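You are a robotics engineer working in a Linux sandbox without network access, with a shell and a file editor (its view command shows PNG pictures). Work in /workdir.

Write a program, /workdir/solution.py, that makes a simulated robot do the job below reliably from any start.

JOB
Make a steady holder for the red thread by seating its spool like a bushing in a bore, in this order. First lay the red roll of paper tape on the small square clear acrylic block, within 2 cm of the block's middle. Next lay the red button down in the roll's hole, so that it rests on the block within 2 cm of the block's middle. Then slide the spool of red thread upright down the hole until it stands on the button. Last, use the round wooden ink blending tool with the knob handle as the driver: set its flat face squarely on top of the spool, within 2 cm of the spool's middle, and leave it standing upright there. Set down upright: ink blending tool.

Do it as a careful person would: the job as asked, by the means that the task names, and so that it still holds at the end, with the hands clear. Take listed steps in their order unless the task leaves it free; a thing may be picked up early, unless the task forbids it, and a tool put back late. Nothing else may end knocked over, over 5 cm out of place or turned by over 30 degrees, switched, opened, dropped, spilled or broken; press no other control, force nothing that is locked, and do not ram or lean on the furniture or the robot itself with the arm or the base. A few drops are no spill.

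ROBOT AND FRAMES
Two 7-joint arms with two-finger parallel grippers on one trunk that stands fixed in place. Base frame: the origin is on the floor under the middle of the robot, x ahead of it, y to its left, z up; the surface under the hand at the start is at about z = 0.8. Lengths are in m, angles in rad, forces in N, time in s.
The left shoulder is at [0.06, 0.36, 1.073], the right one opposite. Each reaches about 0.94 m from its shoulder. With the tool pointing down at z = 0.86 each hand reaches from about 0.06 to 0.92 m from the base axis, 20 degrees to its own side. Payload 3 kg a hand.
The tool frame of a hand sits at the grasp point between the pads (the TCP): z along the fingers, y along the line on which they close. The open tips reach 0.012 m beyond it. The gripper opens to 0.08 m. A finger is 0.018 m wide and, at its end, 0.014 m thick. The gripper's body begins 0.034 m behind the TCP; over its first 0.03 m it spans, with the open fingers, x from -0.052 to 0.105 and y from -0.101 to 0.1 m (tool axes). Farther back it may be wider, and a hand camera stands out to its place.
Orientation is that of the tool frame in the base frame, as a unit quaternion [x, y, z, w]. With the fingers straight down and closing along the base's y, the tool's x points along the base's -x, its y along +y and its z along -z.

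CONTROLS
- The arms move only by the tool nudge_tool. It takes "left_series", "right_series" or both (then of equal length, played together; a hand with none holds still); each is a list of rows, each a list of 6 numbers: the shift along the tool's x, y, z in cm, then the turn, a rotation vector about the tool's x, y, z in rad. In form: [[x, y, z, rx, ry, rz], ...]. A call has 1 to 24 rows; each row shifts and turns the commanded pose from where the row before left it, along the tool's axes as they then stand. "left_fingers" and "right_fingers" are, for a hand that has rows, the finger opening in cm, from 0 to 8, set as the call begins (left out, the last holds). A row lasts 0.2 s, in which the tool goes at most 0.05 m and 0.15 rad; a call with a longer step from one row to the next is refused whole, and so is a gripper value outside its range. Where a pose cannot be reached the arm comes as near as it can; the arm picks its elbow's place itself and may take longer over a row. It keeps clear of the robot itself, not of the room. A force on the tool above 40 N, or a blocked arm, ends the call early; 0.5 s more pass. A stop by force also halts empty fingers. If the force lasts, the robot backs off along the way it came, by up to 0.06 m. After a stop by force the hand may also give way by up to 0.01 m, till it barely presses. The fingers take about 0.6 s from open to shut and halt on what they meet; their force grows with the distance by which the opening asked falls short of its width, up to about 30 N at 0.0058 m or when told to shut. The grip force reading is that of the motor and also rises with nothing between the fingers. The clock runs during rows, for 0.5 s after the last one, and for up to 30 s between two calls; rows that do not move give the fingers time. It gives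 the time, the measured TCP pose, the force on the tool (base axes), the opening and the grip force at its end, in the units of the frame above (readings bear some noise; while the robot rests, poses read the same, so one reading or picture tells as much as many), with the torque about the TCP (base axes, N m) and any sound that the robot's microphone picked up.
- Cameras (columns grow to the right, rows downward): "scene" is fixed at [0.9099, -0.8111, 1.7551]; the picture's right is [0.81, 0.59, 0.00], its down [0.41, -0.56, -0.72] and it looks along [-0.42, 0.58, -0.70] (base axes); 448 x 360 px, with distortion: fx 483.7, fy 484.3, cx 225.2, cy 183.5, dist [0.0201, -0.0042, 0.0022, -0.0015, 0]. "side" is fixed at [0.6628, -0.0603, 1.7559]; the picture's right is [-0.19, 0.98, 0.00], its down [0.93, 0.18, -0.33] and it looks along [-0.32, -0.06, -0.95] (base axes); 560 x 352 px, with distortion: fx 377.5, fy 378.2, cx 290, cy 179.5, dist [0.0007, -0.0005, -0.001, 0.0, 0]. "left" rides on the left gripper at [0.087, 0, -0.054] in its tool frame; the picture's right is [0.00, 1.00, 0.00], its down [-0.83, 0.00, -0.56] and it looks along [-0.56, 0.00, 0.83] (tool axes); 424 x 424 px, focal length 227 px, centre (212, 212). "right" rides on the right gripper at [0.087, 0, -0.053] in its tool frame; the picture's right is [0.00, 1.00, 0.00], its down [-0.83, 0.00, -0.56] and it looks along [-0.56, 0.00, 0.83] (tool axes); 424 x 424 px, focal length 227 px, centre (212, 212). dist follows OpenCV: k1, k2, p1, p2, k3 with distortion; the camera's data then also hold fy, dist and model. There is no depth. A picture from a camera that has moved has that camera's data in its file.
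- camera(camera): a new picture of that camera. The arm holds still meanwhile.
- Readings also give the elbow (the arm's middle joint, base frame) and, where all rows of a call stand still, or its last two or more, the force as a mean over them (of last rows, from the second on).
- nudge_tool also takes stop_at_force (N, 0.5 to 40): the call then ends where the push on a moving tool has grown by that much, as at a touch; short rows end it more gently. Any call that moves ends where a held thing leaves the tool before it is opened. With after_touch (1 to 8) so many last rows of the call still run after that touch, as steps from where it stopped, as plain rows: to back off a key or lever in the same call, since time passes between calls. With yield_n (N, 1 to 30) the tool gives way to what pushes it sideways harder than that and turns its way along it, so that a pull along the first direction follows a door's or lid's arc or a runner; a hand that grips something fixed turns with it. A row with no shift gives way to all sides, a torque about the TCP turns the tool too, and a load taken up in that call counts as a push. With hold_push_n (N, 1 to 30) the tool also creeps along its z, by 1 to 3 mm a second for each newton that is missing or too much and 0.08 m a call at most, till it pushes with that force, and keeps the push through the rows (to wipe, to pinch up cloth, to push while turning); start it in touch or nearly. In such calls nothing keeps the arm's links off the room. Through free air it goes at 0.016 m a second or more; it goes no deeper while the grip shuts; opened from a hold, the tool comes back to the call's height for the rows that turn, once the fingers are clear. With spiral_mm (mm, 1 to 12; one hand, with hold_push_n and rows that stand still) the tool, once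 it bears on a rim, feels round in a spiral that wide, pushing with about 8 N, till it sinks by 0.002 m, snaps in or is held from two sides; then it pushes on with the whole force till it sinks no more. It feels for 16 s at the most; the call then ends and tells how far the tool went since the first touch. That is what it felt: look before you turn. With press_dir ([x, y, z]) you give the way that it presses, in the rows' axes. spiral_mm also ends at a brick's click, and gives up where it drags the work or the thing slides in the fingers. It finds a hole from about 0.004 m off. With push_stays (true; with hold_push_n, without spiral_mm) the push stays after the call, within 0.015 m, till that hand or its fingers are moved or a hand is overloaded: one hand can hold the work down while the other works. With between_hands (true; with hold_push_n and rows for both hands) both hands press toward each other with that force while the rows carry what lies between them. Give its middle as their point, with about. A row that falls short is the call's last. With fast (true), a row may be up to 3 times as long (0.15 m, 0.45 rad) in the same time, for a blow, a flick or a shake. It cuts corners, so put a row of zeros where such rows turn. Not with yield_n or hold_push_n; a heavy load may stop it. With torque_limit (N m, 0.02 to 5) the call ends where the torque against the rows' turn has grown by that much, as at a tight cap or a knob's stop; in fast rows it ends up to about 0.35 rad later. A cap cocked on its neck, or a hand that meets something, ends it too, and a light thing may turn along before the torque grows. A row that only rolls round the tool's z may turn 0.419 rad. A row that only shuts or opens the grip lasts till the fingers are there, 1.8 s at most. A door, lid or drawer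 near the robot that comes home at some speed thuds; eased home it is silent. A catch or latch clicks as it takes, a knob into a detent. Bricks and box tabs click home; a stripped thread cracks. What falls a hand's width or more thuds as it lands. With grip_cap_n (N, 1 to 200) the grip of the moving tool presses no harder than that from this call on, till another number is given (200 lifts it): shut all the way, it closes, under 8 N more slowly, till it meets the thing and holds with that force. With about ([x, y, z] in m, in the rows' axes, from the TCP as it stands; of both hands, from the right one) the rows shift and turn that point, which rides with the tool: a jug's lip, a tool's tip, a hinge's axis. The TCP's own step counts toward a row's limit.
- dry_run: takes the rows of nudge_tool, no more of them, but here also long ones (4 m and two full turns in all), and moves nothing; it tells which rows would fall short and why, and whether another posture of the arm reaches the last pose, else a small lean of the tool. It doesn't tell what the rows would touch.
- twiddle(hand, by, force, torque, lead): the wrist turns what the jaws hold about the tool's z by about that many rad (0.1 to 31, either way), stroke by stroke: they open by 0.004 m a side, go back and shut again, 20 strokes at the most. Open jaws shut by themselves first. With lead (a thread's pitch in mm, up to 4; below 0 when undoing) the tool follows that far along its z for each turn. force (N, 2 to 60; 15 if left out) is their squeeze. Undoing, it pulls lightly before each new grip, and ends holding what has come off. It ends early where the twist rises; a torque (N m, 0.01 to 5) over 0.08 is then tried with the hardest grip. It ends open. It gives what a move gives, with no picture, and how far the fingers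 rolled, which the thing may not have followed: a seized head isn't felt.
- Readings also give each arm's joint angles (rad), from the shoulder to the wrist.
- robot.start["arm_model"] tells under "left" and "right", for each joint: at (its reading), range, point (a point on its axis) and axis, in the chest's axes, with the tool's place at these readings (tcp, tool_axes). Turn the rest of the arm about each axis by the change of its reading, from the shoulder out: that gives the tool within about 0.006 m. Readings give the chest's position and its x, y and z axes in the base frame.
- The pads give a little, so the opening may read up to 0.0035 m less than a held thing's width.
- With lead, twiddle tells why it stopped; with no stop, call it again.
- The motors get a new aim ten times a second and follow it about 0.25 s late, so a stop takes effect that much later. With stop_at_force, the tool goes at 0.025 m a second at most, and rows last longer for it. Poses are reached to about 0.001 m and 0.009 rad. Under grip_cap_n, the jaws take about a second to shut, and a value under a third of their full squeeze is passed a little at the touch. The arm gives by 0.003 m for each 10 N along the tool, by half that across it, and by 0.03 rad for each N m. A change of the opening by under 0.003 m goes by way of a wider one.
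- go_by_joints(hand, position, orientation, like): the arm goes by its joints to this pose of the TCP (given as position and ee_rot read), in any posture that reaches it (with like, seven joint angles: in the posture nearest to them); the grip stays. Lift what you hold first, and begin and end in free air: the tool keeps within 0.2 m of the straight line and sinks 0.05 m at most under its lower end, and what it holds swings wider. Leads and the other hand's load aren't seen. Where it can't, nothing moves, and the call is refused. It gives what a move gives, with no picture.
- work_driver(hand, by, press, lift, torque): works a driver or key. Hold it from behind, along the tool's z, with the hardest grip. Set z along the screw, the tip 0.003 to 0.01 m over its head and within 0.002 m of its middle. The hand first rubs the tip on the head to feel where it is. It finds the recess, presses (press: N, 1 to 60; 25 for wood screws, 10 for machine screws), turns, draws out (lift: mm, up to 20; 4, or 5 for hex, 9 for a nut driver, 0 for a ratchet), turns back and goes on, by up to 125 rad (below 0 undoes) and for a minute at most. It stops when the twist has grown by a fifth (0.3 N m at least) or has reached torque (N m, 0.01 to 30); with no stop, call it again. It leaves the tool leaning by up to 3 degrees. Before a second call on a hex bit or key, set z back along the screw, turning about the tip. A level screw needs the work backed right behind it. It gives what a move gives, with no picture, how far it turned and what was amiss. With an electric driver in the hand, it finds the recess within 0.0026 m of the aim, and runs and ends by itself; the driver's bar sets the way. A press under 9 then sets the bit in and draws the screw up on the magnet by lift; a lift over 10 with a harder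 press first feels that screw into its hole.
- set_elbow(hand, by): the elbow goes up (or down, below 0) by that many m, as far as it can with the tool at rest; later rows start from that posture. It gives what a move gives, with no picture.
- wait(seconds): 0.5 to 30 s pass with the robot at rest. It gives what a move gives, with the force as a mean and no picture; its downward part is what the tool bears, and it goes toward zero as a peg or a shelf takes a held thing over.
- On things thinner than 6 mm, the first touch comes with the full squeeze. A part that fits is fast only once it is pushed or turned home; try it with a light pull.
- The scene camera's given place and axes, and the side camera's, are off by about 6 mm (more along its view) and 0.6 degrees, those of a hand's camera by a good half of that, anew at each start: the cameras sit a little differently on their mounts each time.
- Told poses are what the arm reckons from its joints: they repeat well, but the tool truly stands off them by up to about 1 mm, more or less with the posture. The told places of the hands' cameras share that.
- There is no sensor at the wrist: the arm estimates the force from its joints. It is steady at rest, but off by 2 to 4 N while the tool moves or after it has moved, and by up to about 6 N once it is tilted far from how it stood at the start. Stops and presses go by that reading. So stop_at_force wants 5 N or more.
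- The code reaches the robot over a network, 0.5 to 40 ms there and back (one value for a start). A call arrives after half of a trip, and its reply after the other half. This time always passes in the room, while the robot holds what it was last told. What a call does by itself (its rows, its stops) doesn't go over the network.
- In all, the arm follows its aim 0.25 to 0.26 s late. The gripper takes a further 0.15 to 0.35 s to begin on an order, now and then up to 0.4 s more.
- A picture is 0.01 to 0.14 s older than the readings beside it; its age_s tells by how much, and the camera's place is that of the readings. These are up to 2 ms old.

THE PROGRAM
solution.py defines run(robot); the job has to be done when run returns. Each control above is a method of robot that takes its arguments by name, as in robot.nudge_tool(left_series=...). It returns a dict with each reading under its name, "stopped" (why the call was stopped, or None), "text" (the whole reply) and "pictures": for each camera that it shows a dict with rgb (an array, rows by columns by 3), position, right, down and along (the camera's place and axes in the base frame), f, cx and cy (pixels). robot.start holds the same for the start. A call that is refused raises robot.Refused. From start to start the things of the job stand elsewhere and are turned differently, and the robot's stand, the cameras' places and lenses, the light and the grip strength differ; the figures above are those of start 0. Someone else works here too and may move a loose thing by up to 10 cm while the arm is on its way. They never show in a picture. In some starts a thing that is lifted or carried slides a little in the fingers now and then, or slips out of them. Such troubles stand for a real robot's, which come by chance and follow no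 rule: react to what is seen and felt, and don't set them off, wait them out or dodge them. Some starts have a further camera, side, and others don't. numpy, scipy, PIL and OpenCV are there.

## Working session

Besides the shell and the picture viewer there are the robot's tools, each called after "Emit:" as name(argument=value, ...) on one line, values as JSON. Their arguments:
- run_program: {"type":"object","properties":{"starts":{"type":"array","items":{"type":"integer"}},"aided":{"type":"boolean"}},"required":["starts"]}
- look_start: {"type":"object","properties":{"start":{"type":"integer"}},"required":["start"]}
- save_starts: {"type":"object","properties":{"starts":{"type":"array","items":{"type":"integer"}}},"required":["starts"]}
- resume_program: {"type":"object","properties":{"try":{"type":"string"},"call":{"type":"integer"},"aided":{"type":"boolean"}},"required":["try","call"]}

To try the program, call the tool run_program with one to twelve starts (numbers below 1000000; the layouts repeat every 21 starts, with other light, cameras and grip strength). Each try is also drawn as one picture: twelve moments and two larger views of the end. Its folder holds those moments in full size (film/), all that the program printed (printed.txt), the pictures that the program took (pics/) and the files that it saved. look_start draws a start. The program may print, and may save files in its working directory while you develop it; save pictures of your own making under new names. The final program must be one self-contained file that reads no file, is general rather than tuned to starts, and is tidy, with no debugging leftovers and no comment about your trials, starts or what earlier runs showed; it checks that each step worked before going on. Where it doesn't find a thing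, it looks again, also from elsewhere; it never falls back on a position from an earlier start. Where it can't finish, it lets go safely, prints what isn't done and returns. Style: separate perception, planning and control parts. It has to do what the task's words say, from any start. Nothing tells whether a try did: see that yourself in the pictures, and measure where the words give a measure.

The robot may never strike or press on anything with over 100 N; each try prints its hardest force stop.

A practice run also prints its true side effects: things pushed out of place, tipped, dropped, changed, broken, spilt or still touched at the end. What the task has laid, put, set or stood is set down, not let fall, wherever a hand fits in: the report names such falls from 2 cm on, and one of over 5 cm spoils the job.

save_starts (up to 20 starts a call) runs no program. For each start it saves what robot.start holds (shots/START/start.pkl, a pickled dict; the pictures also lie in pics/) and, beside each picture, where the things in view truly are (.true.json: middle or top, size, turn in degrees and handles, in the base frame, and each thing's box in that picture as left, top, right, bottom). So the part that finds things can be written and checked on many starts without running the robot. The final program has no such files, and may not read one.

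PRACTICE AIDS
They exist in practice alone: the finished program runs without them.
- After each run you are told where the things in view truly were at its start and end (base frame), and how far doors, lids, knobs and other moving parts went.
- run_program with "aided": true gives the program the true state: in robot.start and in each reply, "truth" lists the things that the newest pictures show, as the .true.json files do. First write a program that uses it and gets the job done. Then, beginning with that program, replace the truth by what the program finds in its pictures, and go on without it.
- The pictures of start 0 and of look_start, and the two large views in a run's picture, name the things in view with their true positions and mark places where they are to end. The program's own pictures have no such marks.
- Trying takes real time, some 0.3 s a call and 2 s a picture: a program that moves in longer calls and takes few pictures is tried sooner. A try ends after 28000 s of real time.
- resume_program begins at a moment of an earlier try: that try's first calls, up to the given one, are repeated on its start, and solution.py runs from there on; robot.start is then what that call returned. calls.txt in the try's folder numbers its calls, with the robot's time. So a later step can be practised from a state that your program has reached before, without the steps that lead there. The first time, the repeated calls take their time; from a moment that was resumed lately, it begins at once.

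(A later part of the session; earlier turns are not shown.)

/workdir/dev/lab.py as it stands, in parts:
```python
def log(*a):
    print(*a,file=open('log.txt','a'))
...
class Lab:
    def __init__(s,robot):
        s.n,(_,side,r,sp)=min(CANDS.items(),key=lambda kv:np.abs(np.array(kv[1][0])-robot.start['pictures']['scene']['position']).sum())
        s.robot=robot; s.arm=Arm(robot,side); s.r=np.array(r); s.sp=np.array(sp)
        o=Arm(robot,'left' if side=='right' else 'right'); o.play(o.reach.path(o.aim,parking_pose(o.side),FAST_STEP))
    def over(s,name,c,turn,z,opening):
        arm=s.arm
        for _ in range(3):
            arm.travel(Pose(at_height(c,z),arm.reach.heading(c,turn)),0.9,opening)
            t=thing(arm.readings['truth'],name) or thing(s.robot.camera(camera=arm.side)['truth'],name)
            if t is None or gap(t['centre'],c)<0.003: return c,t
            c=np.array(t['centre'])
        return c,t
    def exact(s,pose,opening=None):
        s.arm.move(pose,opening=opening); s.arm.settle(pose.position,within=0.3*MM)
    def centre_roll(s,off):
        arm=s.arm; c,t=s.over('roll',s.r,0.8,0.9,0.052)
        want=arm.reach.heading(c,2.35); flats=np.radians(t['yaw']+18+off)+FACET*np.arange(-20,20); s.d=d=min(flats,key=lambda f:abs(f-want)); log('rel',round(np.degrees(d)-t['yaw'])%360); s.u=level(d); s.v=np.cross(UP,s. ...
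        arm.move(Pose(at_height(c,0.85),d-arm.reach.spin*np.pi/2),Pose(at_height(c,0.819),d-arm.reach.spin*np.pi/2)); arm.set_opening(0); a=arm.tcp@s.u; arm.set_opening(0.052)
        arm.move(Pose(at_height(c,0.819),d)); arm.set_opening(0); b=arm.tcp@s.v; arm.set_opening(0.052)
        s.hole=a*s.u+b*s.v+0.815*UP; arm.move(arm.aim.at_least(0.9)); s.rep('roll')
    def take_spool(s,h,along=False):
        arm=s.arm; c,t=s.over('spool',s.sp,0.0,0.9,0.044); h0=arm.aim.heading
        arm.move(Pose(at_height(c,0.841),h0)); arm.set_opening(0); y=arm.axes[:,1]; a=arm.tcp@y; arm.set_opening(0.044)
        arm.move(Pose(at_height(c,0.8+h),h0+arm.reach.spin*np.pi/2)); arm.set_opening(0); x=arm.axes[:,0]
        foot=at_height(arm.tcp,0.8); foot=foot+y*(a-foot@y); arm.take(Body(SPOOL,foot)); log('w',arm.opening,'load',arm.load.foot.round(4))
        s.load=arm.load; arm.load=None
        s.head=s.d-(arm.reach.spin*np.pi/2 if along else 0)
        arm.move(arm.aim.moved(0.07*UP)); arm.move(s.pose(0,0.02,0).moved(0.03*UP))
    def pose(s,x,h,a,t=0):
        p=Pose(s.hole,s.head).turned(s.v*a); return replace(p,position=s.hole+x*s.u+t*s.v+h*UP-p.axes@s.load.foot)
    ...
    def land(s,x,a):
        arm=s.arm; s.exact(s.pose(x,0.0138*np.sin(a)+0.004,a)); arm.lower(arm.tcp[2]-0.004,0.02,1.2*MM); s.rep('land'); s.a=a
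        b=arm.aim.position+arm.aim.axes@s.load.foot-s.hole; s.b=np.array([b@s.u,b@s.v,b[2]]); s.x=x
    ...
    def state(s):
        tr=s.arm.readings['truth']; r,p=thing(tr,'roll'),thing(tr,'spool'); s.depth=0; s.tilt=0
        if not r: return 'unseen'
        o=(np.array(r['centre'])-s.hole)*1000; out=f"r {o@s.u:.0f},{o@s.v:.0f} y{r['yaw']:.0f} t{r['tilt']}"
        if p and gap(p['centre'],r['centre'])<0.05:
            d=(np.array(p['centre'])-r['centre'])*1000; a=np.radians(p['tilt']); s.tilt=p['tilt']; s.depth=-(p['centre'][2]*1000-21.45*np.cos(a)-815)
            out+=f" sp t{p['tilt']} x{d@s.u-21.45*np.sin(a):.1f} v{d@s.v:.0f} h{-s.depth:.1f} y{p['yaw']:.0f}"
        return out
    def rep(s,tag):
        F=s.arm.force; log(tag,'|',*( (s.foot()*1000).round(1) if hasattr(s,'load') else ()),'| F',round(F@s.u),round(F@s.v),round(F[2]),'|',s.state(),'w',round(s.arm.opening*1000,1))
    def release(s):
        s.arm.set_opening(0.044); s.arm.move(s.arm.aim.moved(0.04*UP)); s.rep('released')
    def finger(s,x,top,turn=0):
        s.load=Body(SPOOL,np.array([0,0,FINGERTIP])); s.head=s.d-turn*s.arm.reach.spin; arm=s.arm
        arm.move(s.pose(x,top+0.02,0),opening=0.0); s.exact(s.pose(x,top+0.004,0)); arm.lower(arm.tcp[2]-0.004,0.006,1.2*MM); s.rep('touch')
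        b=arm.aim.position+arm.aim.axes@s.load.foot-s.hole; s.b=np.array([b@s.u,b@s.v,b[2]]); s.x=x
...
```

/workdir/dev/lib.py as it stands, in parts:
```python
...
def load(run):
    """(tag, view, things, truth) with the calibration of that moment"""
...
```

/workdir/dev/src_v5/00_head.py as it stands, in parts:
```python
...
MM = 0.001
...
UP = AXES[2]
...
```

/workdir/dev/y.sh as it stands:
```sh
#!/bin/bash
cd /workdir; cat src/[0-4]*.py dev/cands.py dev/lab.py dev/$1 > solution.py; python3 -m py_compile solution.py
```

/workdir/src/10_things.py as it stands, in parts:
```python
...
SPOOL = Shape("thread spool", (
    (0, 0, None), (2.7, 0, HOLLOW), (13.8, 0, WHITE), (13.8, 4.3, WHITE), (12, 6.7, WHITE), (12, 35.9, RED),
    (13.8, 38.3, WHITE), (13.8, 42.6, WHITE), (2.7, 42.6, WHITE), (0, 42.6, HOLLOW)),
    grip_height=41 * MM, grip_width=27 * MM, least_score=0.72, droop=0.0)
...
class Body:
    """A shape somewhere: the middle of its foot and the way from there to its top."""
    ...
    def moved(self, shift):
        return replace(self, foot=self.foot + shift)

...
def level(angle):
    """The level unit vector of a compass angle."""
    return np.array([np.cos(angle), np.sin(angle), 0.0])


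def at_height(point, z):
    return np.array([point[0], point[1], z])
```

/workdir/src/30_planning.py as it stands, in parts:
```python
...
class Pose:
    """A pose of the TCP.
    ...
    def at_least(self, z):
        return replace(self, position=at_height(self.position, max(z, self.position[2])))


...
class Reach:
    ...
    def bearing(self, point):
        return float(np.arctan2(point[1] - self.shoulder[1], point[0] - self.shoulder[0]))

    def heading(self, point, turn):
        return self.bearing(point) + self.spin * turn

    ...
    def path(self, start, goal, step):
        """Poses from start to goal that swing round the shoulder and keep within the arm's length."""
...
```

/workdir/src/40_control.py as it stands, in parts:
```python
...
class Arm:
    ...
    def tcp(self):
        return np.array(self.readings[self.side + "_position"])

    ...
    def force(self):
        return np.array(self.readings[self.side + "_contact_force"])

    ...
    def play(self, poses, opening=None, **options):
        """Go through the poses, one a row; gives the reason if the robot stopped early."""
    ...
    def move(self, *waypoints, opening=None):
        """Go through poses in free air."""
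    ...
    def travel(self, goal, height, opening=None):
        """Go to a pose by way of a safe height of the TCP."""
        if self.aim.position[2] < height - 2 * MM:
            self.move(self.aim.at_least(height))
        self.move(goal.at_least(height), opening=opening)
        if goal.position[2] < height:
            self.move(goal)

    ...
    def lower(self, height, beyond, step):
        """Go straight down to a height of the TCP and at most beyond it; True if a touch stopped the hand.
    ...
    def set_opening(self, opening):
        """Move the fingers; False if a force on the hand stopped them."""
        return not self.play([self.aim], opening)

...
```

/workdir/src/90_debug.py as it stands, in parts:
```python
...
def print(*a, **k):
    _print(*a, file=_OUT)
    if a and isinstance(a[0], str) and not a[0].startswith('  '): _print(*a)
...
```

```bash
cd /workdir; python3 - <<'E'
s=open('dev/lab.py').read()
s=s.replace("def centre_roll(s,off):","def near(s,c,a):\n        r=s.arm.reach; return r.heading(c,(r.spin*(a-r.bearing(c)))%np.pi)\n    def centre_roll(s,off,rel=None):")
s=s.replace("log('rel',round(np.degrees(d)-t['yaw'])%360); s.u=level(d); s.v=np.cross(UP,s.u)","s.d=d=d if rel is None else np.radians(t['yaw']+rel); s.yaw=t['yaw']; s.rel=round(np.degrees(d)-t['yaw'])%360; s.u=level(d); s.v=np.cross(UP,s.u); s.d=d=s.near(c,d); z=s.base-0.8")
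s=s.replace("Pose(at_height(c,0.85),d-arm.reach.spin*np.pi/2),Pose(at_height(c,0.819),","Pose(at_height(c,0.85+z),d-arm.reach.spin*np.pi/2),Pose(at_height(c,0.819+z),").replace("arm.move(Pose(at_height(c,0.819),d))","arm.move(Pose(at_height(c,0.819+z),d))").replace("+0.815*UP;","+(0.815+z)*UP;")
s=s.replace("s.robot=robot;","s.robot=robot; s.base=0.8;").replace("*np.cos(a)-815)","*np.cos(a)-15-1000*s.base)")
s=s.replace("def take_spool(s,h,along=False):","def take_spool(s,h,along=False,diff=None):").replace("h0=arm.aim.heading\n","h0=arm.aim.heading\n        if diff is not None:\n            h0=s.near(c,s.d-np.radians(s.yaw+diff-t['yaw']))-arm.reach.spin*np.pi/2; arm.move(Pose(at_height(c,0.9),h0))\n")
s=s.replace("arm.move(arm.aim.moved(0.07*UP));","arm.move(arm.aim.moved(0.085*UP));")
open('dev/lab.py','w').write(s)
E
cat > dev/f4.py <<'E'
R=np.radians
def find(L,name,red=False):
    return np.array(next(t['centre'] for t in L.robot.start['truth'] if t['name']==name and not(red and t['yaw']==-90)))
def pick(L,name,c,z,opening,turn=0.0):
    c,t=L.over(name,c,turn,0.92,opening) if name!='button' else (c,None); arm=L.arm
    h=arm.reach.heading(c,turn); arm.travel(Pose(at_height(c,z+0.01),h),0.92,opening); L.exact(Pose(at_height(c,z),h)); arm.set_opening(0); log(name,arm.opening); arm.move(arm.aim.at_least(0.95))
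def onblock(L,button):
    arm=L.arm; b=find(L,'small acrylic block'); pick(L,'roll',L.r,0.819,0.056); h=arm.reach.heading(b,0)
    arm.travel(Pose(at_height(b,0.838),h),0.95); arm.lower(0.833,0.004,1.2*MM); arm.set_opening(0.056); arm.move(arm.aim.at_least(0.92)); L.r=b; L.base=0.814
    if button:
        pick(L,'button',find(L,'button',True),0.8132,0.034); arm.travel(Pose(at_height(b,0.86),h),0.95); L.exact(Pose(at_height(b,0.843),h)); arm.set_opening(0.034); arm.move(arm.aim.at_least(0.92))
def push(L,F,du,tag):
    arm=L.arm; dz=np.clip((F-arm.force[2])/3500,-0.002,0.0025)
    st=arm.play([arm.aim.moved(du*L.u-dz*UP)]); L.rep(tag); return st or L.tilt>40 or L.tilt==0
def trial(L,rel,diff,block,tool):
    if block: onblock(L,tool)
    L.centre_roll(0,rel); L.take_spool(0.041,diff=diff); L.land(-0.0009,R(9.5)); L.release(); arm=L.arm
    a=R(L.tilt); x=0.0429*np.sin(a)-0.01375*np.cos(a); top=0.0429*np.cos(a)+0.01375*np.sin(a)
    if tool:
        arm.move(arm.aim.at_least(0.93)); pick(L,'tool',find(L,'ink blending tool'),0.854,0.04,1.0); L.load=Body(SPOOL,np.array([0,0,0.054])); L.head=L.d; x+=0.006
        arm.move(L.pose(x,top+0.03,0)); L.exact(L.pose(x,top+0.005,0)); arm.lower(arm.tcp[2]-0.005,0.006,1.2*MM); L.rep('touch')
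    else: L.finger(x-0.007,top,np.pi/2)
    for k in range(10):
        if L.tilt>=21: break
        push(L,4,min(0.003,0.0007*(22-L.tilt)),'drag')
    for f in (8,12,14,16,18,20,24,26,26):
        if push(L,f,np.clip(0.0004*(26-L.tilt),-0.001,0.0006),f'F{f}') or L.depth>4.5: break
    print('rel',L.rel,L.state())
    if L.depth>3:
        for k in range(18):
            if push(L,31,-0.0016,'right') or L.tilt<3: break
    arm.move(arm.aim.moved(0.02*UP)); L.rep('up'); print(L.state())
def run(robot):
    L=Lab(robot); A=(54,-155,0,0); B=(54,None,0,0); C=(None,None,1,1); D=(None,None,0,1); E=(None,None,1,0)
    a={131:A,11:A,32:A,13:B,3:B,17:C,14:C,30:C,38:(54,-155,1,1),19:D,34:D,35:E}[L.n]
    print(a); trial(L,*a)
E
dev/y.sh f4.py; python3 - <<'E'
import sys; sys.path.insert(0,'/workdir/dev')
import pickle
for s in (17,14,9,19,13):
    d=pickle.load(open(f'/workdir/shots/{s}/start.pkl','rb')); print(s,'truth' in d)
E
```

```text
17 False
14 False
9 False
19 False
13 False
```

Emit:
run_program(starts=[131,11,32,13,3,17,14,30,38,19,34,35], aided=true)

```text
start 131: the program ran to its end; ended at 77 s after 44 calls; force stops 0; side effects: none; picture: runs/067_start131/film.png
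truly, at the start (base frame, m): red paper tape roll middle [0.449, -0.205, 0.807], turned 91.0 degrees; small acrylic block middle [0.612, -0.058, 0.809], turned -75.0 degrees; button middle [0.493, -0.133, 0.802], turned 178.0 degrees; thread spool middle [0.467, 0.376, 0.821], turned -129.0 degrees; ink blending tool middle [0.441, -0.08, 0.832], turned 130.0 degrees; large acrylic block middle [0.555, 0.225, 0.806], turned -82.0 degrees; white background card middle [0.57, 0.35, 0.8], turned -94.0 degrees; button middle [0.455, -0.25, 0.802], turned -90.0 degrees; cream note card middle [0.655, 0.225, 0.8], turned -87.0 degrees; medium silver snowflake middle [0.627, -0.048, 0.804], turned -88.0 degrees; white card panel middle [0.668, -0.055, 0.804], turned -129.0 degrees; large silver snowflake middle [0.684, -0.084, 0.804], turned -33.0 degrees; grid paper pad middle [0.674, -0.061, 0.802], turned -90.0 degrees; noel stamp middle [0.735, 0.32, 0.813], turned -100.0 degrees; small silver snowflake middle [0.669, -0.017, 0.804], turned -67.0 degrees; blue ink pad lid middle [0.755, 0.225, 0.812], turned -95.0 degrees
truly, at the end (base frame, m): red paper tape roll middle [0.449, -0.205, 0.807], turned 91.0 degrees; small acrylic block middle [0.612, -0.058, 0.809], turned -75.0 degrees; button middle [0.493, -0.133, 0.802], turned 178.0 degrees; thread spool middle [0.443, -0.2, 0.833], turned 114.0 degrees; ink blending tool middle [0.441, -0.08, 0.832], turned 130.0 degrees; button middle [0.455, -0.25, 0.802], turned -90.0 degrees; teal sparkle pen middle [0.527, -0.415, 0.806], turned 92.0 degrees; silver sparkle pen middle [0.564, -0.418, 0.806], turned 95.0 degrees; medium silver snowflake middle [0.627, -0.048, 0.804], turned -88.0 degrees; fine-tip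 glue bottle middle [0.455, -0.45, 0.812], turned -90.0 degrees; glue nozzle middle [0.495, -0.45, 0.812], turned -90.0 degrees; gold sparkle pen middle [0.601, -0.422, 0.806], turned 98.0 degrees; large silver snowflake middle [0.684, -0.084, 0.804], turned -33.0 degrees; wax picker middle [0.635, -0.397, 0.804], turned -3.0 degrees; white card panel middle [0.668, -0.055, 0.804], turned -129.0 degrees; grid paper pad middle [0.674, -0.061, 0.802], turned -90.0 degrees
truly, parts that move: star punch button slides from 0 (shut) to 8 (open) mm: -0 at the start, -0 to -0 on the way, -0 at the end
(54, -155, 0, 0)
rel 54 r -0,1 y91 t0 sp t25 x-1.9 v0 h-1.4 y115
r -0,1 y91 t0 sp t29 x-2.6 v-1 h-0.8 y114

start 11: the program ran to its end; ended at 71 s after 43 calls; force stops 0; side effects: none; picture: runs/067_start11/film.png
truly, at the start (base frame, m): red paper tape roll middle [0.453, -0.152, 0.807], turned 178.0 degrees; small acrylic block middle [0.662, -0.008, 0.809], turned -75.0 degrees; button middle [0.529, -0.237, 0.802], turned 15.0 degrees; thread spool middle [0.47, 0.342, 0.821], turned -110.0 degrees; ink blending tool middle [0.499, 0.271, 0.832], turned -133.0 degrees; wax picker middle [0.685, -0.347, 0.804], turned -3.0 degrees; button middle [0.505, -0.2, 0.802], turned -90.0 degrees; silver sparkle pen middle [0.614, -0.368, 0.806], turned 95.0 degrees; gold sparkle pen middle [0.651, -0.372, 0.806], turned 98.0 degrees; teal sparkle pen middle [0.577, -0.364, 0.806], turned 92.0 degrees; aqua snowflake middle [0.832, -0.178, 0.817], turned -77.0 degrees; large silver snowflake middle [0.734, -0.034, 0.804], turned -33.0 degrees; scratched cutting plate middle [0.851, -0.157, 0.814], turned -96.0 degrees; glue nozzle middle [0.545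, -0.4, 0.812], turned -90.0 degrees; frosted base plate middle [0.852, -0.162, 0.807], turned -97.0 degrees; silver pen cap middle [0.619, -0.424, 0.806], turned 95.0 degrees
truly, at the end (base frame, m): red paper tape roll middle [0.454, -0.152, 0.807], turned 178.0 degrees; small acrylic block middle [0.662, -0.008, 0.809], turned -75.0 degrees; button middle [0.529, -0.237, 0.802], turned 15.0 degrees; thread spool middle [0.45, -0.157, 0.834], turned -158.0 degrees; ink blending tool middle [0.499, 0.271, 0.832], turned -133.0 degrees; button middle [0.505, -0.2, 0.802], turned -90.0 degrees; teal sparkle pen middle [0.577, -0.364, 0.806], turned 92.0 degrees; fine-tip glue bottle middle [0.505, -0.4, 0.812], turned -90.0 degrees; silver sparkle pen middle [0.614, -0.368, 0.806], turned 95.0 degrees; glue nozzle middle [0.545, -0.4, 0.812], turned -90.0 degrees; medium silver snowflake middle [0.677, 0.003, 0.804], turned -88.0 degrees; gold sparkle pen middle [0.651, -0.372, 0.806], turned 98.0 degrees; white card panel middle [0.718, -0.005, 0.804], turned -129.0 degrees; teal pen cap middle [0.579, -0.42, 0.806], turned 92.0 degrees; wax picker middle [0.685, -0.347, 0.804], turned -3.0 degrees; large silver snowflake middle [0.734, -0.034, 0.804], turned -33.0 degrees
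truly, parts that move: die press crank turns from 0 (shut) to 1440 (open) degrees: 0 at the start, 0 to 0 on the way, 0 at the end; star punch button slides from 0 (shut) to 8 (open) mm: -0 at the start, -0 to -0 on the way, -0 at the end
(54, -155, 0, 0)
rel 54 r -0,0 y178 t0 sp t28 x-2.9 v1 h-0.9 y-160
r -0,0 y178 t0 sp t24 x-2.3 v-0 h-0.6 y-158

start 32: the program ran to its end; ended at 74 s after 42 calls; force stops 0; side effects: none; picture: runs/067_start32/film.png
truly, at the start (base frame, m): red paper tape roll middle [0.453, -0.152, 0.807], turned 178.0 degrees; small acrylic block middle [0.662, -0.008, 0.809], turned -75.0 degrees; button middle [0.529, -0.237, 0.802], turned 15.0 degrees; thread spool middle [0.47, 0.342, 0.821], turned -110.0 degrees; ink blending tool middle [0.499, 0.271, 0.832], turned -133.0 degrees; button middle [0.505, -0.2, 0.802], turned -90.0 degrees; large acrylic block middle [0.605, 0.275, 0.806], turned -82.0 degrees; medium silver snowflake middle [0.677, 0.003, 0.804], turned -88.0 degrees; white card panel middle [0.718, -0.005, 0.804], turned -129.0 degrees; white background card middle [0.62, 0.4, 0.8], turned -94.0 degrees; large silver snowflake middle [0.734, -0.034, 0.804], turned -33.0 degrees; grid paper pad middle [0.724, -0.011, 0.802], turned -90.0 degrees; small silver snowflake middle [0.719, 0.033, 0.804], turned -67.0 degrees; cream note card middle [0.705, 0.275, 0.8], turned -87.0 degrees; teal sparkle pen middle [0.577, -0.364, 0.806], turned 92.0 degrees; silver sparkle pen middle [0.614, -0.368, 0.806], turned 95.0 degrees
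truly, at the end (base frame, m): red paper tape roll middle [0.454, -0.152, 0.807], turned 178.0 degrees; small acrylic block middle [0.662, -0.008, 0.809], turned -75.0 degrees; button middle [0.529, -0.237, 0.802], turned 15.0 degrees; thread spool middle [0.45, -0.157, 0.834], turned -157.0 degrees; ink blending tool middle [0.499, 0.271, 0.832], turned -133.0 degrees; button middle [0.505, -0.2, 0.802], turned -90.0 degrees; teal sparkle pen middle [0.577, -0.364, 0.806], turned 92.0 degrees; fine-tip glue bottle middle [0.505, -0.4, 0.812], turned -90.0 degrees; silver sparkle pen middle [0.614, -0.368, 0.806], turned 95.0 degrees; glue nozzle middle [0.545, -0.4, 0.812], turned -90.0 degrees; medium silver snowflake middle [0.677, 0.003, 0.804], turned -88.0 degrees; gold sparkle pen middle [0.651, -0.372, 0.806], turned 98.0 degrees; white card panel middle [0.718, -0.005, 0.804], turned -129.0 degrees; large silver snowflake middle [0.734, -0.034, 0.804], turned -33.0 degrees; grid paper pad middle [0.724, -0.011, 0.802], turned -90.0 degrees; teal pen cap middle [0.579, -0.42, 0.806], turned 92.0 degrees
truly, parts that move: star punch button slides from 0 (shut) to 8 (open) mm: -0 at the start, -0 to -0 on the way, -0 at the end
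(54, -155, 0, 0)
rel 54 r -0,1 y178 t1 sp t28 x-2.1 v1 h-0.9 y-159
r -0,1 y178 t0 sp t24 x-2.3 v-0 h-0.6 y-157

start 13: the program ran to its end; ended at 69 s after 38 calls; force stops 0; side effects: none; picture: runs/067_start13/film.png
truly, at the start (base frame, m): red paper tape roll middle [0.415, -0.08, 0.807], turned 54.0 degrees; small acrylic block middle [0.712, -0.058, 0.809], turned -75.0 degrees; button middle [0.368, -0.225, 0.802], turned 15.0 degrees; thread spool middle [0.477, 0.347, 0.821], turned 139.0 degrees; ink blending tool middle [0.449, 0.15, 0.832], turned 43.0 degrees; button middle [0.555, -0.25, 0.802], turned -90.0 degrees; medium silver snowflake middle [0.727, -0.048, 0.804], turned -88.0 degrees; white card panel middle [0.768, -0.055, 0.804], turned -129.0 degrees; grid paper pad middle [0.774, -0.061, 0.802], turned -90.0 degrees; small silver snowflake middle [0.769, -0.017, 0.804], turned -67.0 degrees; large silver snowflake middle [0.784, -0.084, 0.804], turned -33.0 degrees; large acrylic block middle [0.655, 0.225, 0.806], turned -82.0 degrees; white background card middle [0.67, 0.35, 0.8], turned -94.0 degrees; teal sparkle pen middle [0.627, -0.415, 0.806], turned 92.0 degrees; silver sparkle pen middle [0.664, -0.418, 0.806], turned 95.0 degrees; fine-tip glue bottle middle [0.555, -0.45, 0.812], turned -90.0 degrees
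truly, at the end (base frame, m): red paper tape roll middle [0.44, -0.174, 0.807], turned 53.0 degrees; small acrylic block middle [0.712, -0.058, 0.809], turned -75.0 degrees; thread spool middle [0.413, -0.072, 0.821], turned 160.0 degrees; ink blending tool middle [0.449, 0.15, 0.832], turned 43.0 degrees; button middle [0.555, -0.25, 0.802], turned -90.0 degrees; medium silver snowflake middle [0.727, -0.048, 0.804], turned -88.0 degrees; white card panel middle [0.768, -0.055, 0.804], turned -129.0 degrees; small silver snowflake middle [0.769, -0.017, 0.804], turned -67.0 degrees; grid paper pad middle [0.774, -0.061, 0.802], turned -90.0 degrees; large silver snowflake middle [0.784, -0.084, 0.804], turned -33.0 degrees; large acrylic block middle [0.655, 0.225, 0.806], turned -82.0 degrees; teal sparkle pen middle [0.627, -0.415, 0.806], turned 92.0 degrees; fine-tip glue bottle middle [0.555, -0.45, 0.812], turned -90.0 degrees; silver sparkle pen middle [0.664, -0.418, 0.806], turned 95.0 degrees; glue nozzle middle [0.595, -0.45, 0.812], turned -90.0 degrees; gold sparkle pen middle [0.701, -0.422, 0.806], turned 98.0 degrees
truly, parts that move: star punch button slides from 0 (shut) to 8 (open) mm: -0 at the start, -0 to -0 on the way, -0 at the end
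(54, None, 0, 0)
rel 54 r -97,5 y53 t0
r -97,5 y53 t0

start 3: the program ran to its end; ended at 72 s after 44 calls; force stops 0; side effects: none; picture: runs/067_start3/film.png
truly, at the start (base frame, m): red paper tape roll middle [0.476, -0.167, 0.807], turned -82.0 degrees; small acrylic block middle [0.712, -0.008, 0.809], turned -75.0 degrees; button middle [0.416, -0.197, 0.802], turned 38.0 degrees; thread spool middle [0.588, 0.353, 0.821], turned -23.0 degrees; ink blending tool middle [0.462, 0.05, 0.832], turned -61.0 degrees; button middle [0.555, -0.2, 0.802], turned -90.0 degrees; medium silver snowflake middle [0.727, 0.003, 0.804], turned -88.0 degrees; large silver snowflake middle [0.784, -0.034, 0.804], turned -33.0 degrees; white card panel middle [0.768, -0.005, 0.804], turned -129.0 degrees; grid paper pad middle [0.774, -0.011, 0.802], turned -90.0 degrees; small silver snowflake middle [0.769, 0.033, 0.804], turned -67.0 degrees; aqua snowflake middle [0.882, -0.178, 0.817], turned -77.0 degrees; large acrylic block middle [0.655, 0.275, 0.806], turned -82.0 degrees; scratched cutting plate middle [0.901, -0.157, 0.814], turned -96.0 degrees; white background card middle [0.67, 0.4, 0.8], turned -94.0 degrees; silver sparkle pen middle [0.664, -0.368, 0.806], turned 95.0 degrees
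truly, at the end (base frame, m): red paper tape roll middle [0.476, -0.167, 0.807], turned -82.0 degrees; small acrylic block middle [0.712, -0.008, 0.809], turned -75.0 degrees; button middle [0.416, -0.197, 0.802], turned 38.0 degrees; thread spool middle [0.481, -0.17, 0.834], turned -143.0 degrees; ink blending tool middle [0.462, 0.05, 0.832], turned -61.0 degrees; button middle [0.555, -0.2, 0.802], turned -90.0 degrees; teal sparkle pen middle [0.627, -0.364, 0.806], turned 92.0 degrees; fine-tip glue bottle middle [0.555, -0.4, 0.812], turned -90.0 degrees; glue nozzle middle [0.595, -0.4, 0.812], turned -90.0 degrees; silver sparkle pen middle [0.664, -0.368, 0.806], turned 95.0 degrees; gold sparkle pen middle [0.701, -0.372, 0.806], turned 98.0 degrees; teal pen cap middle [0.629, -0.42, 0.806], turned 92.0 degrees; medium silver snowflake middle [0.727, 0.003, 0.804], turned -88.0 degrees; wax picker middle [0.735, -0.347, 0.804], turned -3.0 degrees; silver pen cap middle [0.669, -0.424, 0.806], turned 95.0 degrees; white card panel middle [0.768, -0.005, 0.804], turned -129.0 degrees
truly, parts that move: star punch button slides from 0 (shut) to 8 (open) mm: -0 at the start, -0 to -0 on the way, -0 at the end
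(54, None, 0, 0)
rel 54 r -0,-0 y-82 t0 sp t29 x-2.3 v-0 h-0.8 y-141
r -0,-0 y-82 t0 sp t22 x-2.2 v-0 h-0.9 y-143

start 17: the program ran to its end; ended at 126 s after 86 calls; force stops 0; side effects: spool red tipped; blender tipped; blender is still touched; picture: runs/067_start17/film.png
truly, at the start (base frame, m): red paper tape roll middle [0.462, -0.198, 0.807], turned 77.0 degrees; small acrylic block middle [0.612, -0.058, 0.809], turned -75.0 degrees; button middle [0.282, -0.089, 0.802], turned 174.0 degrees; thread spool middle [0.353, 0.146, 0.821], turned 20.0 degrees; ink blending tool middle [0.426, 0.223, 0.832], turned 118.0 degrees; large acrylic block middle [0.555, 0.225, 0.806], turned -82.0 degrees; white background card middle [0.57, 0.35, 0.8], turned -94.0 degrees; cream note card middle [0.655, 0.225, 0.8], turned -87.0 degrees; button middle [0.455, -0.25, 0.802], turned -90.0 degrees; medium silver snowflake middle [0.627, -0.048, 0.804], turned -88.0 degrees; large silver snowflake middle [0.684, -0.084, 0.804], turned -33.0 degrees; white card panel middle [0.668, -0.055, 0.804], turned -129.0 degrees; grid paper pad middle [0.674, -0.061, 0.802], turned -90.0 degrees; noel stamp middle [0.735, 0.32, 0.813], turned -100.0 degrees; small silver snowflake middle [0.669, -0.017, 0.804], turned -67.0 degrees; blue ink pad lid middle [0.755, 0.225, 0.812], turned -95.0 degrees
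truly, at the end (base frame, m): red paper tape roll middle [0.672, -0.05, 0.814], turned 80.0 degrees; small acrylic block middle [0.613, -0.057, 0.809], turned -74.0 degrees; button middle [0.655, -0.056, 0.806], turned 162.0 degrees; thread spool middle [0.662, -0.046, 0.837], turned 44.0 degrees; ink blending tool middle [0.609, -0.057, 0.886], turned 178.0 degrees; medium silver snowflake middle [0.628, -0.047, 0.804], turned -88.0 degrees; white card panel middle [0.669, -0.054, 0.804], turned -129.0 degrees; grid paper pad middle [0.674, -0.061, 0.802], turned -90.0 degrees; small silver snowflake middle [0.67, -0.017, 0.804], turned -67.0 degrees; large silver snowflake middle [0.687, -0.084, 0.804], turned -35.0 degrees; button middle [0.455, -0.25, 0.802], turned -90.0 degrees; practice card middle [0.806, -0.193, 0.816], turned -100.0 degrees; aqua snowflake middle [0.781, -0.228, 0.817], turned -77.0 degrees; scratched cutting plate middle [0.8, -0.208, 0.814], turned -96.0 degrees; frosted base plate middle [0.802, -0.212, 0.807], turned -97.0 degrees; yellow plastic shim middle [0.808, -0.209, 0.812], turned -93.0 degrees
(None, None, 1, 1)
rel 90 r -46,-7 y82 t16 sp t29 x-3.8 v-4 h-5.8 y42
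r -59,-15 y80 t7 sp t42 x-3.9 v-3 h-7.9 y44

start 14: the program crashed; ended at 115 s after 66 calls; force stops 0; side effects: none; picture: runs/067_start14/film.png
truly, at the start (base frame, m): red paper tape roll middle [0.37, -0.2, 0.807], turned -168.0 degrees; small acrylic block middle [0.612, -0.008, 0.809], turned -75.0 degrees; button middle [0.462, -0.336, 0.802], turned 15.0 degrees; thread spool middle [0.496, 0.062, 0.821], turned 2.0 degrees; ink blending tool middle [0.383, 0.068, 0.832], turned -7.0 degrees; small silver snowflake middle [0.669, 0.033, 0.804], turned -67.0 degrees; medium silver snowflake middle [0.627, 0.003, 0.804], turned -88.0 degrees; white card panel middle [0.668, -0.005, 0.804], turned -129.0 degrees; large acrylic block middle [0.555, 0.275, 0.806], turned -82.0 degrees; grid paper pad middle [0.674, -0.011, 0.802], turned -90.0 degrees; cream note card middle [0.655, 0.275, 0.8], turned -87.0 degrees; large silver snowflake middle [0.684, -0.034, 0.804], turned -33.0 degrees; blue ink pad lid middle [0.755, 0.275, 0.812], turned -95.0 degrees; blue ink pad middle [0.755, 0.275, 0.807], turned -95.0 degrees; fine-tip glue bottle middle [0.455, -0.4, 0.812], turned -90.0 degrees; glue nozzle middle [0.495, -0.4, 0.812], turned -90.0 degrees
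truly, at the end (base frame, m): red paper tape roll middle [0.613, -0.008, 0.822], turned -163.0 degrees; small acrylic block middle [0.612, -0.008, 0.809], turned -75.0 degrees; button middle [0.613, -0.007, 0.816], turned 19.0 degrees; thread spool middle [0.61, -0.009, 0.85], turned 47.0 degrees; ink blending tool middle [0.441, 0.043, 0.833], turned 15.0 degrees; medium silver snowflake middle [0.627, 0.003, 0.804], turned -88.0 degrees; small silver snowflake middle [0.669, 0.033, 0.804], turned -67.0 degrees; white card panel middle [0.668, -0.005, 0.804], turned -129.0 degrees; grid paper pad middle [0.674, -0.011, 0.802], turned -90.0 degrees; large silver snowflake middle [0.684, -0.034, 0.804], turned -33.0 degrees; button middle [0.455, -0.2, 0.802], turned -90.0 degrees; large acrylic block middle [0.555, 0.275, 0.806], turned -82.0 degrees; cream note card middle [0.655, 0.275, 0.8], turned -87.0 degrees; aqua snowflake middle [0.782, -0.178, 0.817], turned -77.0 degrees; practice card middle [0.806, -0.143, 0.816], turned -100.0 degrees; scratched cutting plate middle [0.801, -0.157, 0.814], turned -96.0 degrees
(None, None, 1, 1)
Traceback (most recent call last):
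  File "solution.py", line 1422, in run
    print(a); trial(L,*a)
              ~~~~~^^^^^^
  File "solution.py", line 1407, in trial
    arm.move(L.pose(x,top+0.03,0)); L.exact(L.pose(x,top+0.005,0)); arm.lower(arm.tcp[2]-0.005,0.006,1.2*MM); L.rep('touch')
    ~~~~~~~~^^^^^^^^^^^^^^^^^^^^^^
  File "solution.py", line 1191, in move
    raise Trouble(f"the {self.side} arm was stopped ({stopped})")
<run_path>.Trouble: the right arm was stopped (stopped in row 8 (right hand): the held thing left the tool; the commanded pose is now the measured one)

start 30: the program ran to its end; ended at 125 s after 84 calls; force stops 0; side effects: spool red tipped; blender tipped; blender is still touched; picture: runs/067_start30/film.png
truly, at the start (base frame, m): red paper tape roll middle [0.386, -0.15, 0.807], turned 68.0 degrees; small acrylic block middle [0.612, -0.108, 0.809], turned -75.0 degrees; button middle [0.475, -0.349, 0.802], turned -122.0 degrees; thread spool middle [0.399, 0.083, 0.821], turned 161.0 degrees; ink blending tool middle [0.316, 0.11, 0.832], turned -61.0 degrees; large acrylic block middle [0.555, 0.175, 0.806], turned -82.0 degrees; cream note card middle [0.655, 0.175, 0.8], turned -87.0 degrees; button middle [0.455, -0.3, 0.802], turned -90.0 degrees; white background card middle [0.57, 0.3, 0.8], turned -94.0 degrees; blue ink pad lid middle [0.755, 0.175, 0.812], turned -95.0 degrees; noel stamp middle [0.735, 0.27, 0.813], turned -100.0 degrees; silver sparkle pen middle [0.564, -0.468, 0.806], turned 95.0 degrees; teal sparkle pen middle [0.527, -0.464, 0.806], turned 92.0 degrees; wax picker middle [0.635, -0.447, 0.804], turned -3.0 degrees; blue ink pad middle [0.755, 0.175, 0.807], turned -95.0 degrees; gold sparkle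 pen middle [0.601, -0.472, 0.806], turned 98.0 degrees
truly, at the end (base frame, m): red paper tape roll middle [0.633, -0.124, 0.822], turned 60.0 degrees; small acrylic block middle [0.613, -0.108, 0.809], turned -75.0 degrees; button middle [0.632, -0.122, 0.816], turned -96.0 degrees; thread spool middle [0.624, -0.118, 0.845], turned 178.0 degrees; ink blending tool middle [0.597, -0.1, 0.907], turned -29.0 degrees; medium silver snowflake middle [0.628, -0.098, 0.804], turned -88.0 degrees; white card panel middle [0.669, -0.105, 0.804], turned -129.0 degrees; small silver snowflake middle [0.67, -0.067, 0.804], turned -67.0 degrees; grid paper pad middle [0.674, -0.111, 0.802], turned -90.0 degrees; large silver snowflake middle [0.685, -0.134, 0.804], turned -33.0 degrees; button middle [0.455, -0.3, 0.802], turned -90.0 degrees; practice card middle [0.806, -0.243, 0.816], turned -100.0 degrees; aqua snowflake middle [0.782, -0.278, 0.817], turned -77.0 degrees; scratched cutting plate middle [0.801, -0.257, 0.814], turned -96.0 degrees; frosted base plate middle [0.802, -0.262, 0.807], turned -97.0 degrees; large acrylic block middle [0.555, 0.175, 0.806], turned -82.0 degrees
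(None, None, 1, 1)
rel 90 r -26,4 y60 t2 sp t39 x-2.7 v-1 h-0.7 y177
r -26,4 y60 t0 sp t41 x-3.3 v-1 h-0.2 y178

start 38: the program ran to its end; ended at 129 s after 85 calls; force stops 0; side effects: spool red tipped; blender is still touched; picture: runs/067_start38/film.png
truly, at the start (base frame, m): red paper tape roll middle [0.462, -0.198, 0.807], turned 77.0 degrees; small acrylic block middle [0.612, -0.058, 0.809], turned -75.0 degrees; button middle [0.282, -0.089, 0.802], turned 174.0 degrees; thread spool middle [0.353, 0.146, 0.821], turned 20.0 degrees; ink blending tool middle [0.426, 0.223, 0.832], turned 118.0 degrees; button middle [0.455, -0.25, 0.802], turned -90.0 degrees; large acrylic block middle [0.555, 0.225, 0.806], turned -82.0 degrees; cream note card middle [0.655, 0.225, 0.8], turned -87.0 degrees; white background card middle [0.57, 0.35, 0.8], turned -94.0 degrees; medium silver snowflake middle [0.627, -0.048, 0.804], turned -88.0 degrees; noel stamp middle [0.735, 0.32, 0.813], turned -100.0 degrees; blue ink pad lid middle [0.755, 0.225, 0.812], turned -95.0 degrees; white card panel middle [0.668, -0.055, 0.804], turned -129.0 degrees; large silver snowflake middle [0.684, -0.084, 0.804], turned -33.0 degrees; blue ink pad middle [0.755, 0.225, 0.807], turned -95.0 degrees; grid paper pad middle [0.674, -0.061, 0.802], turned -90.0 degrees
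truly, at the end (base frame, m): red paper tape roll middle [0.632, -0.075, 0.822], turned 83.0 degrees; small acrylic block middle [0.613, -0.058, 0.809], turned -75.0 degrees; button middle [0.63, -0.074, 0.816], turned 153.0 degrees; thread spool middle [0.623, -0.067, 0.845], turned -76.0 degrees; ink blending tool middle [0.599, -0.046, 0.905], turned 142.0 degrees; medium silver snowflake middle [0.628, -0.048, 0.804], turned -88.0 degrees; white card panel middle [0.669, -0.055, 0.804], turned -129.0 degrees; small silver snowflake middle [0.67, -0.018, 0.804], turned -67.0 degrees; grid paper pad middle [0.674, -0.061, 0.802], turned -90.0 degrees; large silver snowflake middle [0.685, -0.084, 0.804], turned -34.0 degrees; button middle [0.455, -0.25, 0.802], turned -90.0 degrees; practice card middle [0.806, -0.193, 0.816], turned -100.0 degrees; aqua snowflake middle [0.781, -0.228, 0.817], turned -77.0 degrees; scratched cutting plate middle [0.8, -0.208, 0.814], turned -96.0 degrees; large acrylic block middle [0.555, 0.225, 0.806], turned -82.0 degrees; frosted base plate middle [0.802, -0.212, 0.807], turned -97.0 degrees
(54, -155, 1, 1)
rel 54 r -27,-1 y83 t4 sp t35 x-2.4 v-0 h-1.6 y-75
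r -26,-1 y83 t0 sp t40 x-1.7 v0 h-0.4 y-76

start 19: the program ran to its end; ended at 77 s after 48 calls; force stops 0; side effects: blender is still touched; picture: runs/067_start19/film.png
truly, at the start (base frame, m): red paper tape roll middle [0.397, -0.197, 0.807], turned -78.0 degrees; small acrylic block middle [0.662, -0.058, 0.809], turned -75.0 degrees; button middle [0.515, -0.376, 0.802], turned -1.0 degrees; thread spool middle [0.545, 0.051, 0.821], turned -8.0 degrees; ink blending tool middle [0.333, -0.061, 0.832], turned 94.0 degrees; glue nozzle middle [0.545, -0.45, 0.812], turned -90.0 degrees; fine-tip glue bottle middle [0.505, -0.45, 0.812], turned -90.0 degrees; teal sparkle pen middle [0.577, -0.414, 0.806], turned 92.0 degrees; silver sparkle pen middle [0.614, -0.418, 0.806], turned 95.0 degrees; teal pen cap middle [0.579, -0.47, 0.806], turned 92.0 degrees; gold sparkle pen middle [0.651, -0.422, 0.806], turned 98.0 degrees; silver pen cap middle [0.619, -0.474, 0.806], turned 95.0 degrees; gold pen cap middle [0.658, -0.477, 0.806], turned 98.0 degrees; wax picker middle [0.685, -0.397, 0.804], turned -3.0 degrees; button middle [0.505, -0.25, 0.802], turned -90.0 degrees; medium snowflake die middle [0.595, -0.575, 0.8], turned -90.0 degrees
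truly, at the end (base frame, m): red paper tape roll middle [0.398, -0.198, 0.808], turned -79.0 degrees; small acrylic block middle [0.662, -0.058, 0.809], turned -75.0 degrees; button middle [0.515, -0.376, 0.802], turned -1.0 degrees; thread spool middle [0.39, -0.191, 0.825], turned 25.0 degrees; ink blending tool middle [0.383, -0.189, 0.895], turned 146.0 degrees; button middle [0.505, -0.25, 0.802], turned -90.0 degrees; fine-tip glue bottle middle [0.505, -0.45, 0.812], turned -90.0 degrees; teal sparkle pen middle [0.577, -0.414, 0.806], turned 92.0 degrees; glue nozzle middle [0.545, -0.45, 0.812], turned -90.0 degrees; silver sparkle pen middle [0.614, -0.418, 0.806], turned 95.0 degrees; medium silver snowflake middle [0.677, -0.047, 0.804], turned -88.0 degrees; gold sparkle pen middle [0.651, -0.422, 0.806], turned 98.0 degrees; teal pen cap middle [0.579, -0.47, 0.806], turned 92.0 degrees; wax picker middle [0.685, -0.397, 0.804], turned -3.0 degrees; white card panel middle [0.718, -0.055, 0.804], turned -129.0 degrees; grid paper pad middle [0.724, -0.061, 0.802], turned -90.0 degrees
(None, None, 0, 1)
rel 234 r -0,0 y-78 t0 sp t30 x-1.4 v-1 h-6.6 y25
r -1,1 y-79 t0 sp t33 x-1.5 v-3 h-8.0 y25

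start 34: the program ran to its end; ended at 110 s after 79 calls; force stops 0; side effects: blender is still touched; picture: runs/067_start34/film.png
truly, at the start (base frame, m): red paper tape roll middle [0.415, -0.08, 0.807], turned 54.0 degrees; small acrylic block middle [0.712, -0.058, 0.809], turned -75.0 degrees; button middle [0.368, -0.225, 0.802], turned 15.0 degrees; thread spool middle [0.477, 0.347, 0.821], turned 139.0 degrees; ink blending tool middle [0.449, 0.15, 0.832], turned 43.0 degrees; button middle [0.555, -0.25, 0.802], turned -90.0 degrees; medium silver snowflake middle [0.727, -0.048, 0.804], turned -88.0 degrees; teal sparkle pen middle [0.627, -0.415, 0.806], turned 92.0 degrees; white background card middle [0.67, 0.35, 0.8], turned -94.0 degrees; white card panel middle [0.768, -0.055, 0.804], turned -129.0 degrees; silver sparkle pen middle [0.664, -0.418, 0.806], turned 95.0 degrees; large silver snowflake middle [0.784, -0.084, 0.804], turned -33.0 degrees; grid paper pad middle [0.774, -0.061, 0.802], turned -90.0 degrees; fine-tip glue bottle middle [0.555, -0.45, 0.812], turned -90.0 degrees; large acrylic block middle [0.655, 0.225, 0.806], turned -82.0 degrees; glue nozzle middle [0.595, -0.45, 0.812], turned -90.0 degrees
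truly, at the end (base frame, m): red paper tape roll middle [0.421, -0.078, 0.808], turned 55.0 degrees; small acrylic block middle [0.712, -0.058, 0.809], turned -75.0 degrees; button middle [0.368, -0.225, 0.802], turned 15.0 degrees; thread spool middle [0.42, -0.078, 0.822], turned 46.0 degrees; ink blending tool middle [0.419, -0.079, 0.881], turned -48.0 degrees; button middle [0.555, -0.25, 0.802], turned -90.0 degrees; medium silver snowflake middle [0.727, -0.048, 0.804], turned -88.0 degrees; white card panel middle [0.768, -0.055, 0.804], turned -129.0 degrees; small silver snowflake middle [0.769, -0.017, 0.804], turned -67.0 degrees; grid paper pad middle [0.774, -0.061, 0.802], turned -90.0 degrees; large silver snowflake middle [0.784, -0.084, 0.804], turned -33.0 degrees; teal sparkle pen middle [0.627, -0.415, 0.806], turned 92.0 degrees; large acrylic block middle [0.655, 0.225, 0.806], turned -82.0 degrees; fine-tip glue bottle middle [0.555, -0.45, 0.812], turned -90.0 degrees; silver sparkle pen middle [0.664, -0.418, 0.806], turned 95.0 degrees; glue nozzle middle [0.595, -0.45, 0.812], turned -90.0 degrees
truly, parts that move: star punch button slides from 0 (shut) to 8 (open) mm: -0 at the start, -0 to -0 on the way, -0 at the end
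(None, None, 0, 1)
rel 126 r -1,0 y55 t1 sp t21 x-1.7 v1 h-3.0 y49
r -6,-2 y55 t2 sp t3 x-0.1 v-0 h-14.4 y46

start 35: the program ran to its end; ended at 97 s after 62 calls; force stops 0; side effects: spool red tipped; picture: runs/067_start35/film.png
truly, at the start (base frame, m): red paper tape roll middle [0.37, -0.2, 0.807], turned -168.0 degrees; small acrylic block middle [0.612, -0.008, 0.809], turned -75.0 degrees; button middle [0.462, -0.336, 0.802], turned 15.0 degrees; thread spool middle [0.496, 0.062, 0.821], turned 2.0 degrees; ink blending tool middle [0.383, 0.068, 0.832], turned -7.0 degrees; large acrylic block middle [0.555, 0.275, 0.806], turned -82.0 degrees; cream note card middle [0.655, 0.275, 0.8], turned -87.0 degrees; small silver snowflake middle [0.669, 0.033, 0.804], turned -67.0 degrees; medium silver snowflake middle [0.627, 0.002, 0.804], turned -88.0 degrees; white card panel middle [0.668, -0.005, 0.804], turned -129.0 degrees; blue ink pad lid middle [0.755, 0.275, 0.812], turned -95.0 degrees; grid paper pad middle [0.674, -0.011, 0.802], turned -90.0 degrees; blue ink pad middle [0.755, 0.275, 0.807], turned -95.0 degrees; button middle [0.455, -0.2, 0.802], turned -90.0 degrees; large silver snowflake middle [0.684, -0.034, 0.804], turned -33.0 degrees; white background card middle [0.57, 0.4, 0.8], turned -94.0 degrees
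truly, at the end (base frame, m): red paper tape roll middle [0.609, -0.002, 0.822], turned -135.0 degrees; small acrylic block middle [0.611, -0.005, 0.809], turned -76.0 degrees; button middle [0.462, -0.336, 0.802], turned 15.0 degrees; thread spool middle [0.565, -0.013, 0.825], turned -174.0 degrees; ink blending tool middle [0.383, 0.068, 0.832], turned -7.0 degrees; medium silver snowflake middle [0.626, 0.005, 0.804], turned -89.0 degrees; white card panel middle [0.667, -0.003, 0.804], turned -130.0 degrees; grid paper pad middle [0.674, -0.011, 0.802], turned -90.0 degrees; small silver snowflake middle [0.668, 0.034, 0.804], turned -68.0 degrees; large silver snowflake middle [0.683, -0.033, 0.804], turned -34.0 degrees; practice card middle [0.806, -0.143, 0.816], turned -100.0 degrees; aqua snowflake middle [0.781, -0.178, 0.817], turned -77.0 degrees; scratched cutting plate middle [0.8, -0.158, 0.814], turned -96.0 degrees; button middle [0.455, -0.2, 0.802], turned -90.0 degrees; frosted base plate middle [0.802, -0.162, 0.807], turned -97.0 degrees; yellow plastic shim middle [0.808, -0.159, 0.812], turned -93.0 degrees
(None, None, 1, 0)
rel 306 r 5,-4 y-135 t1 sp t24 x-1.9 v2 h0.4 y41
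r 4,-5 y-135 t0 sp t180 x42.0 v17 h17.5 y-174
```

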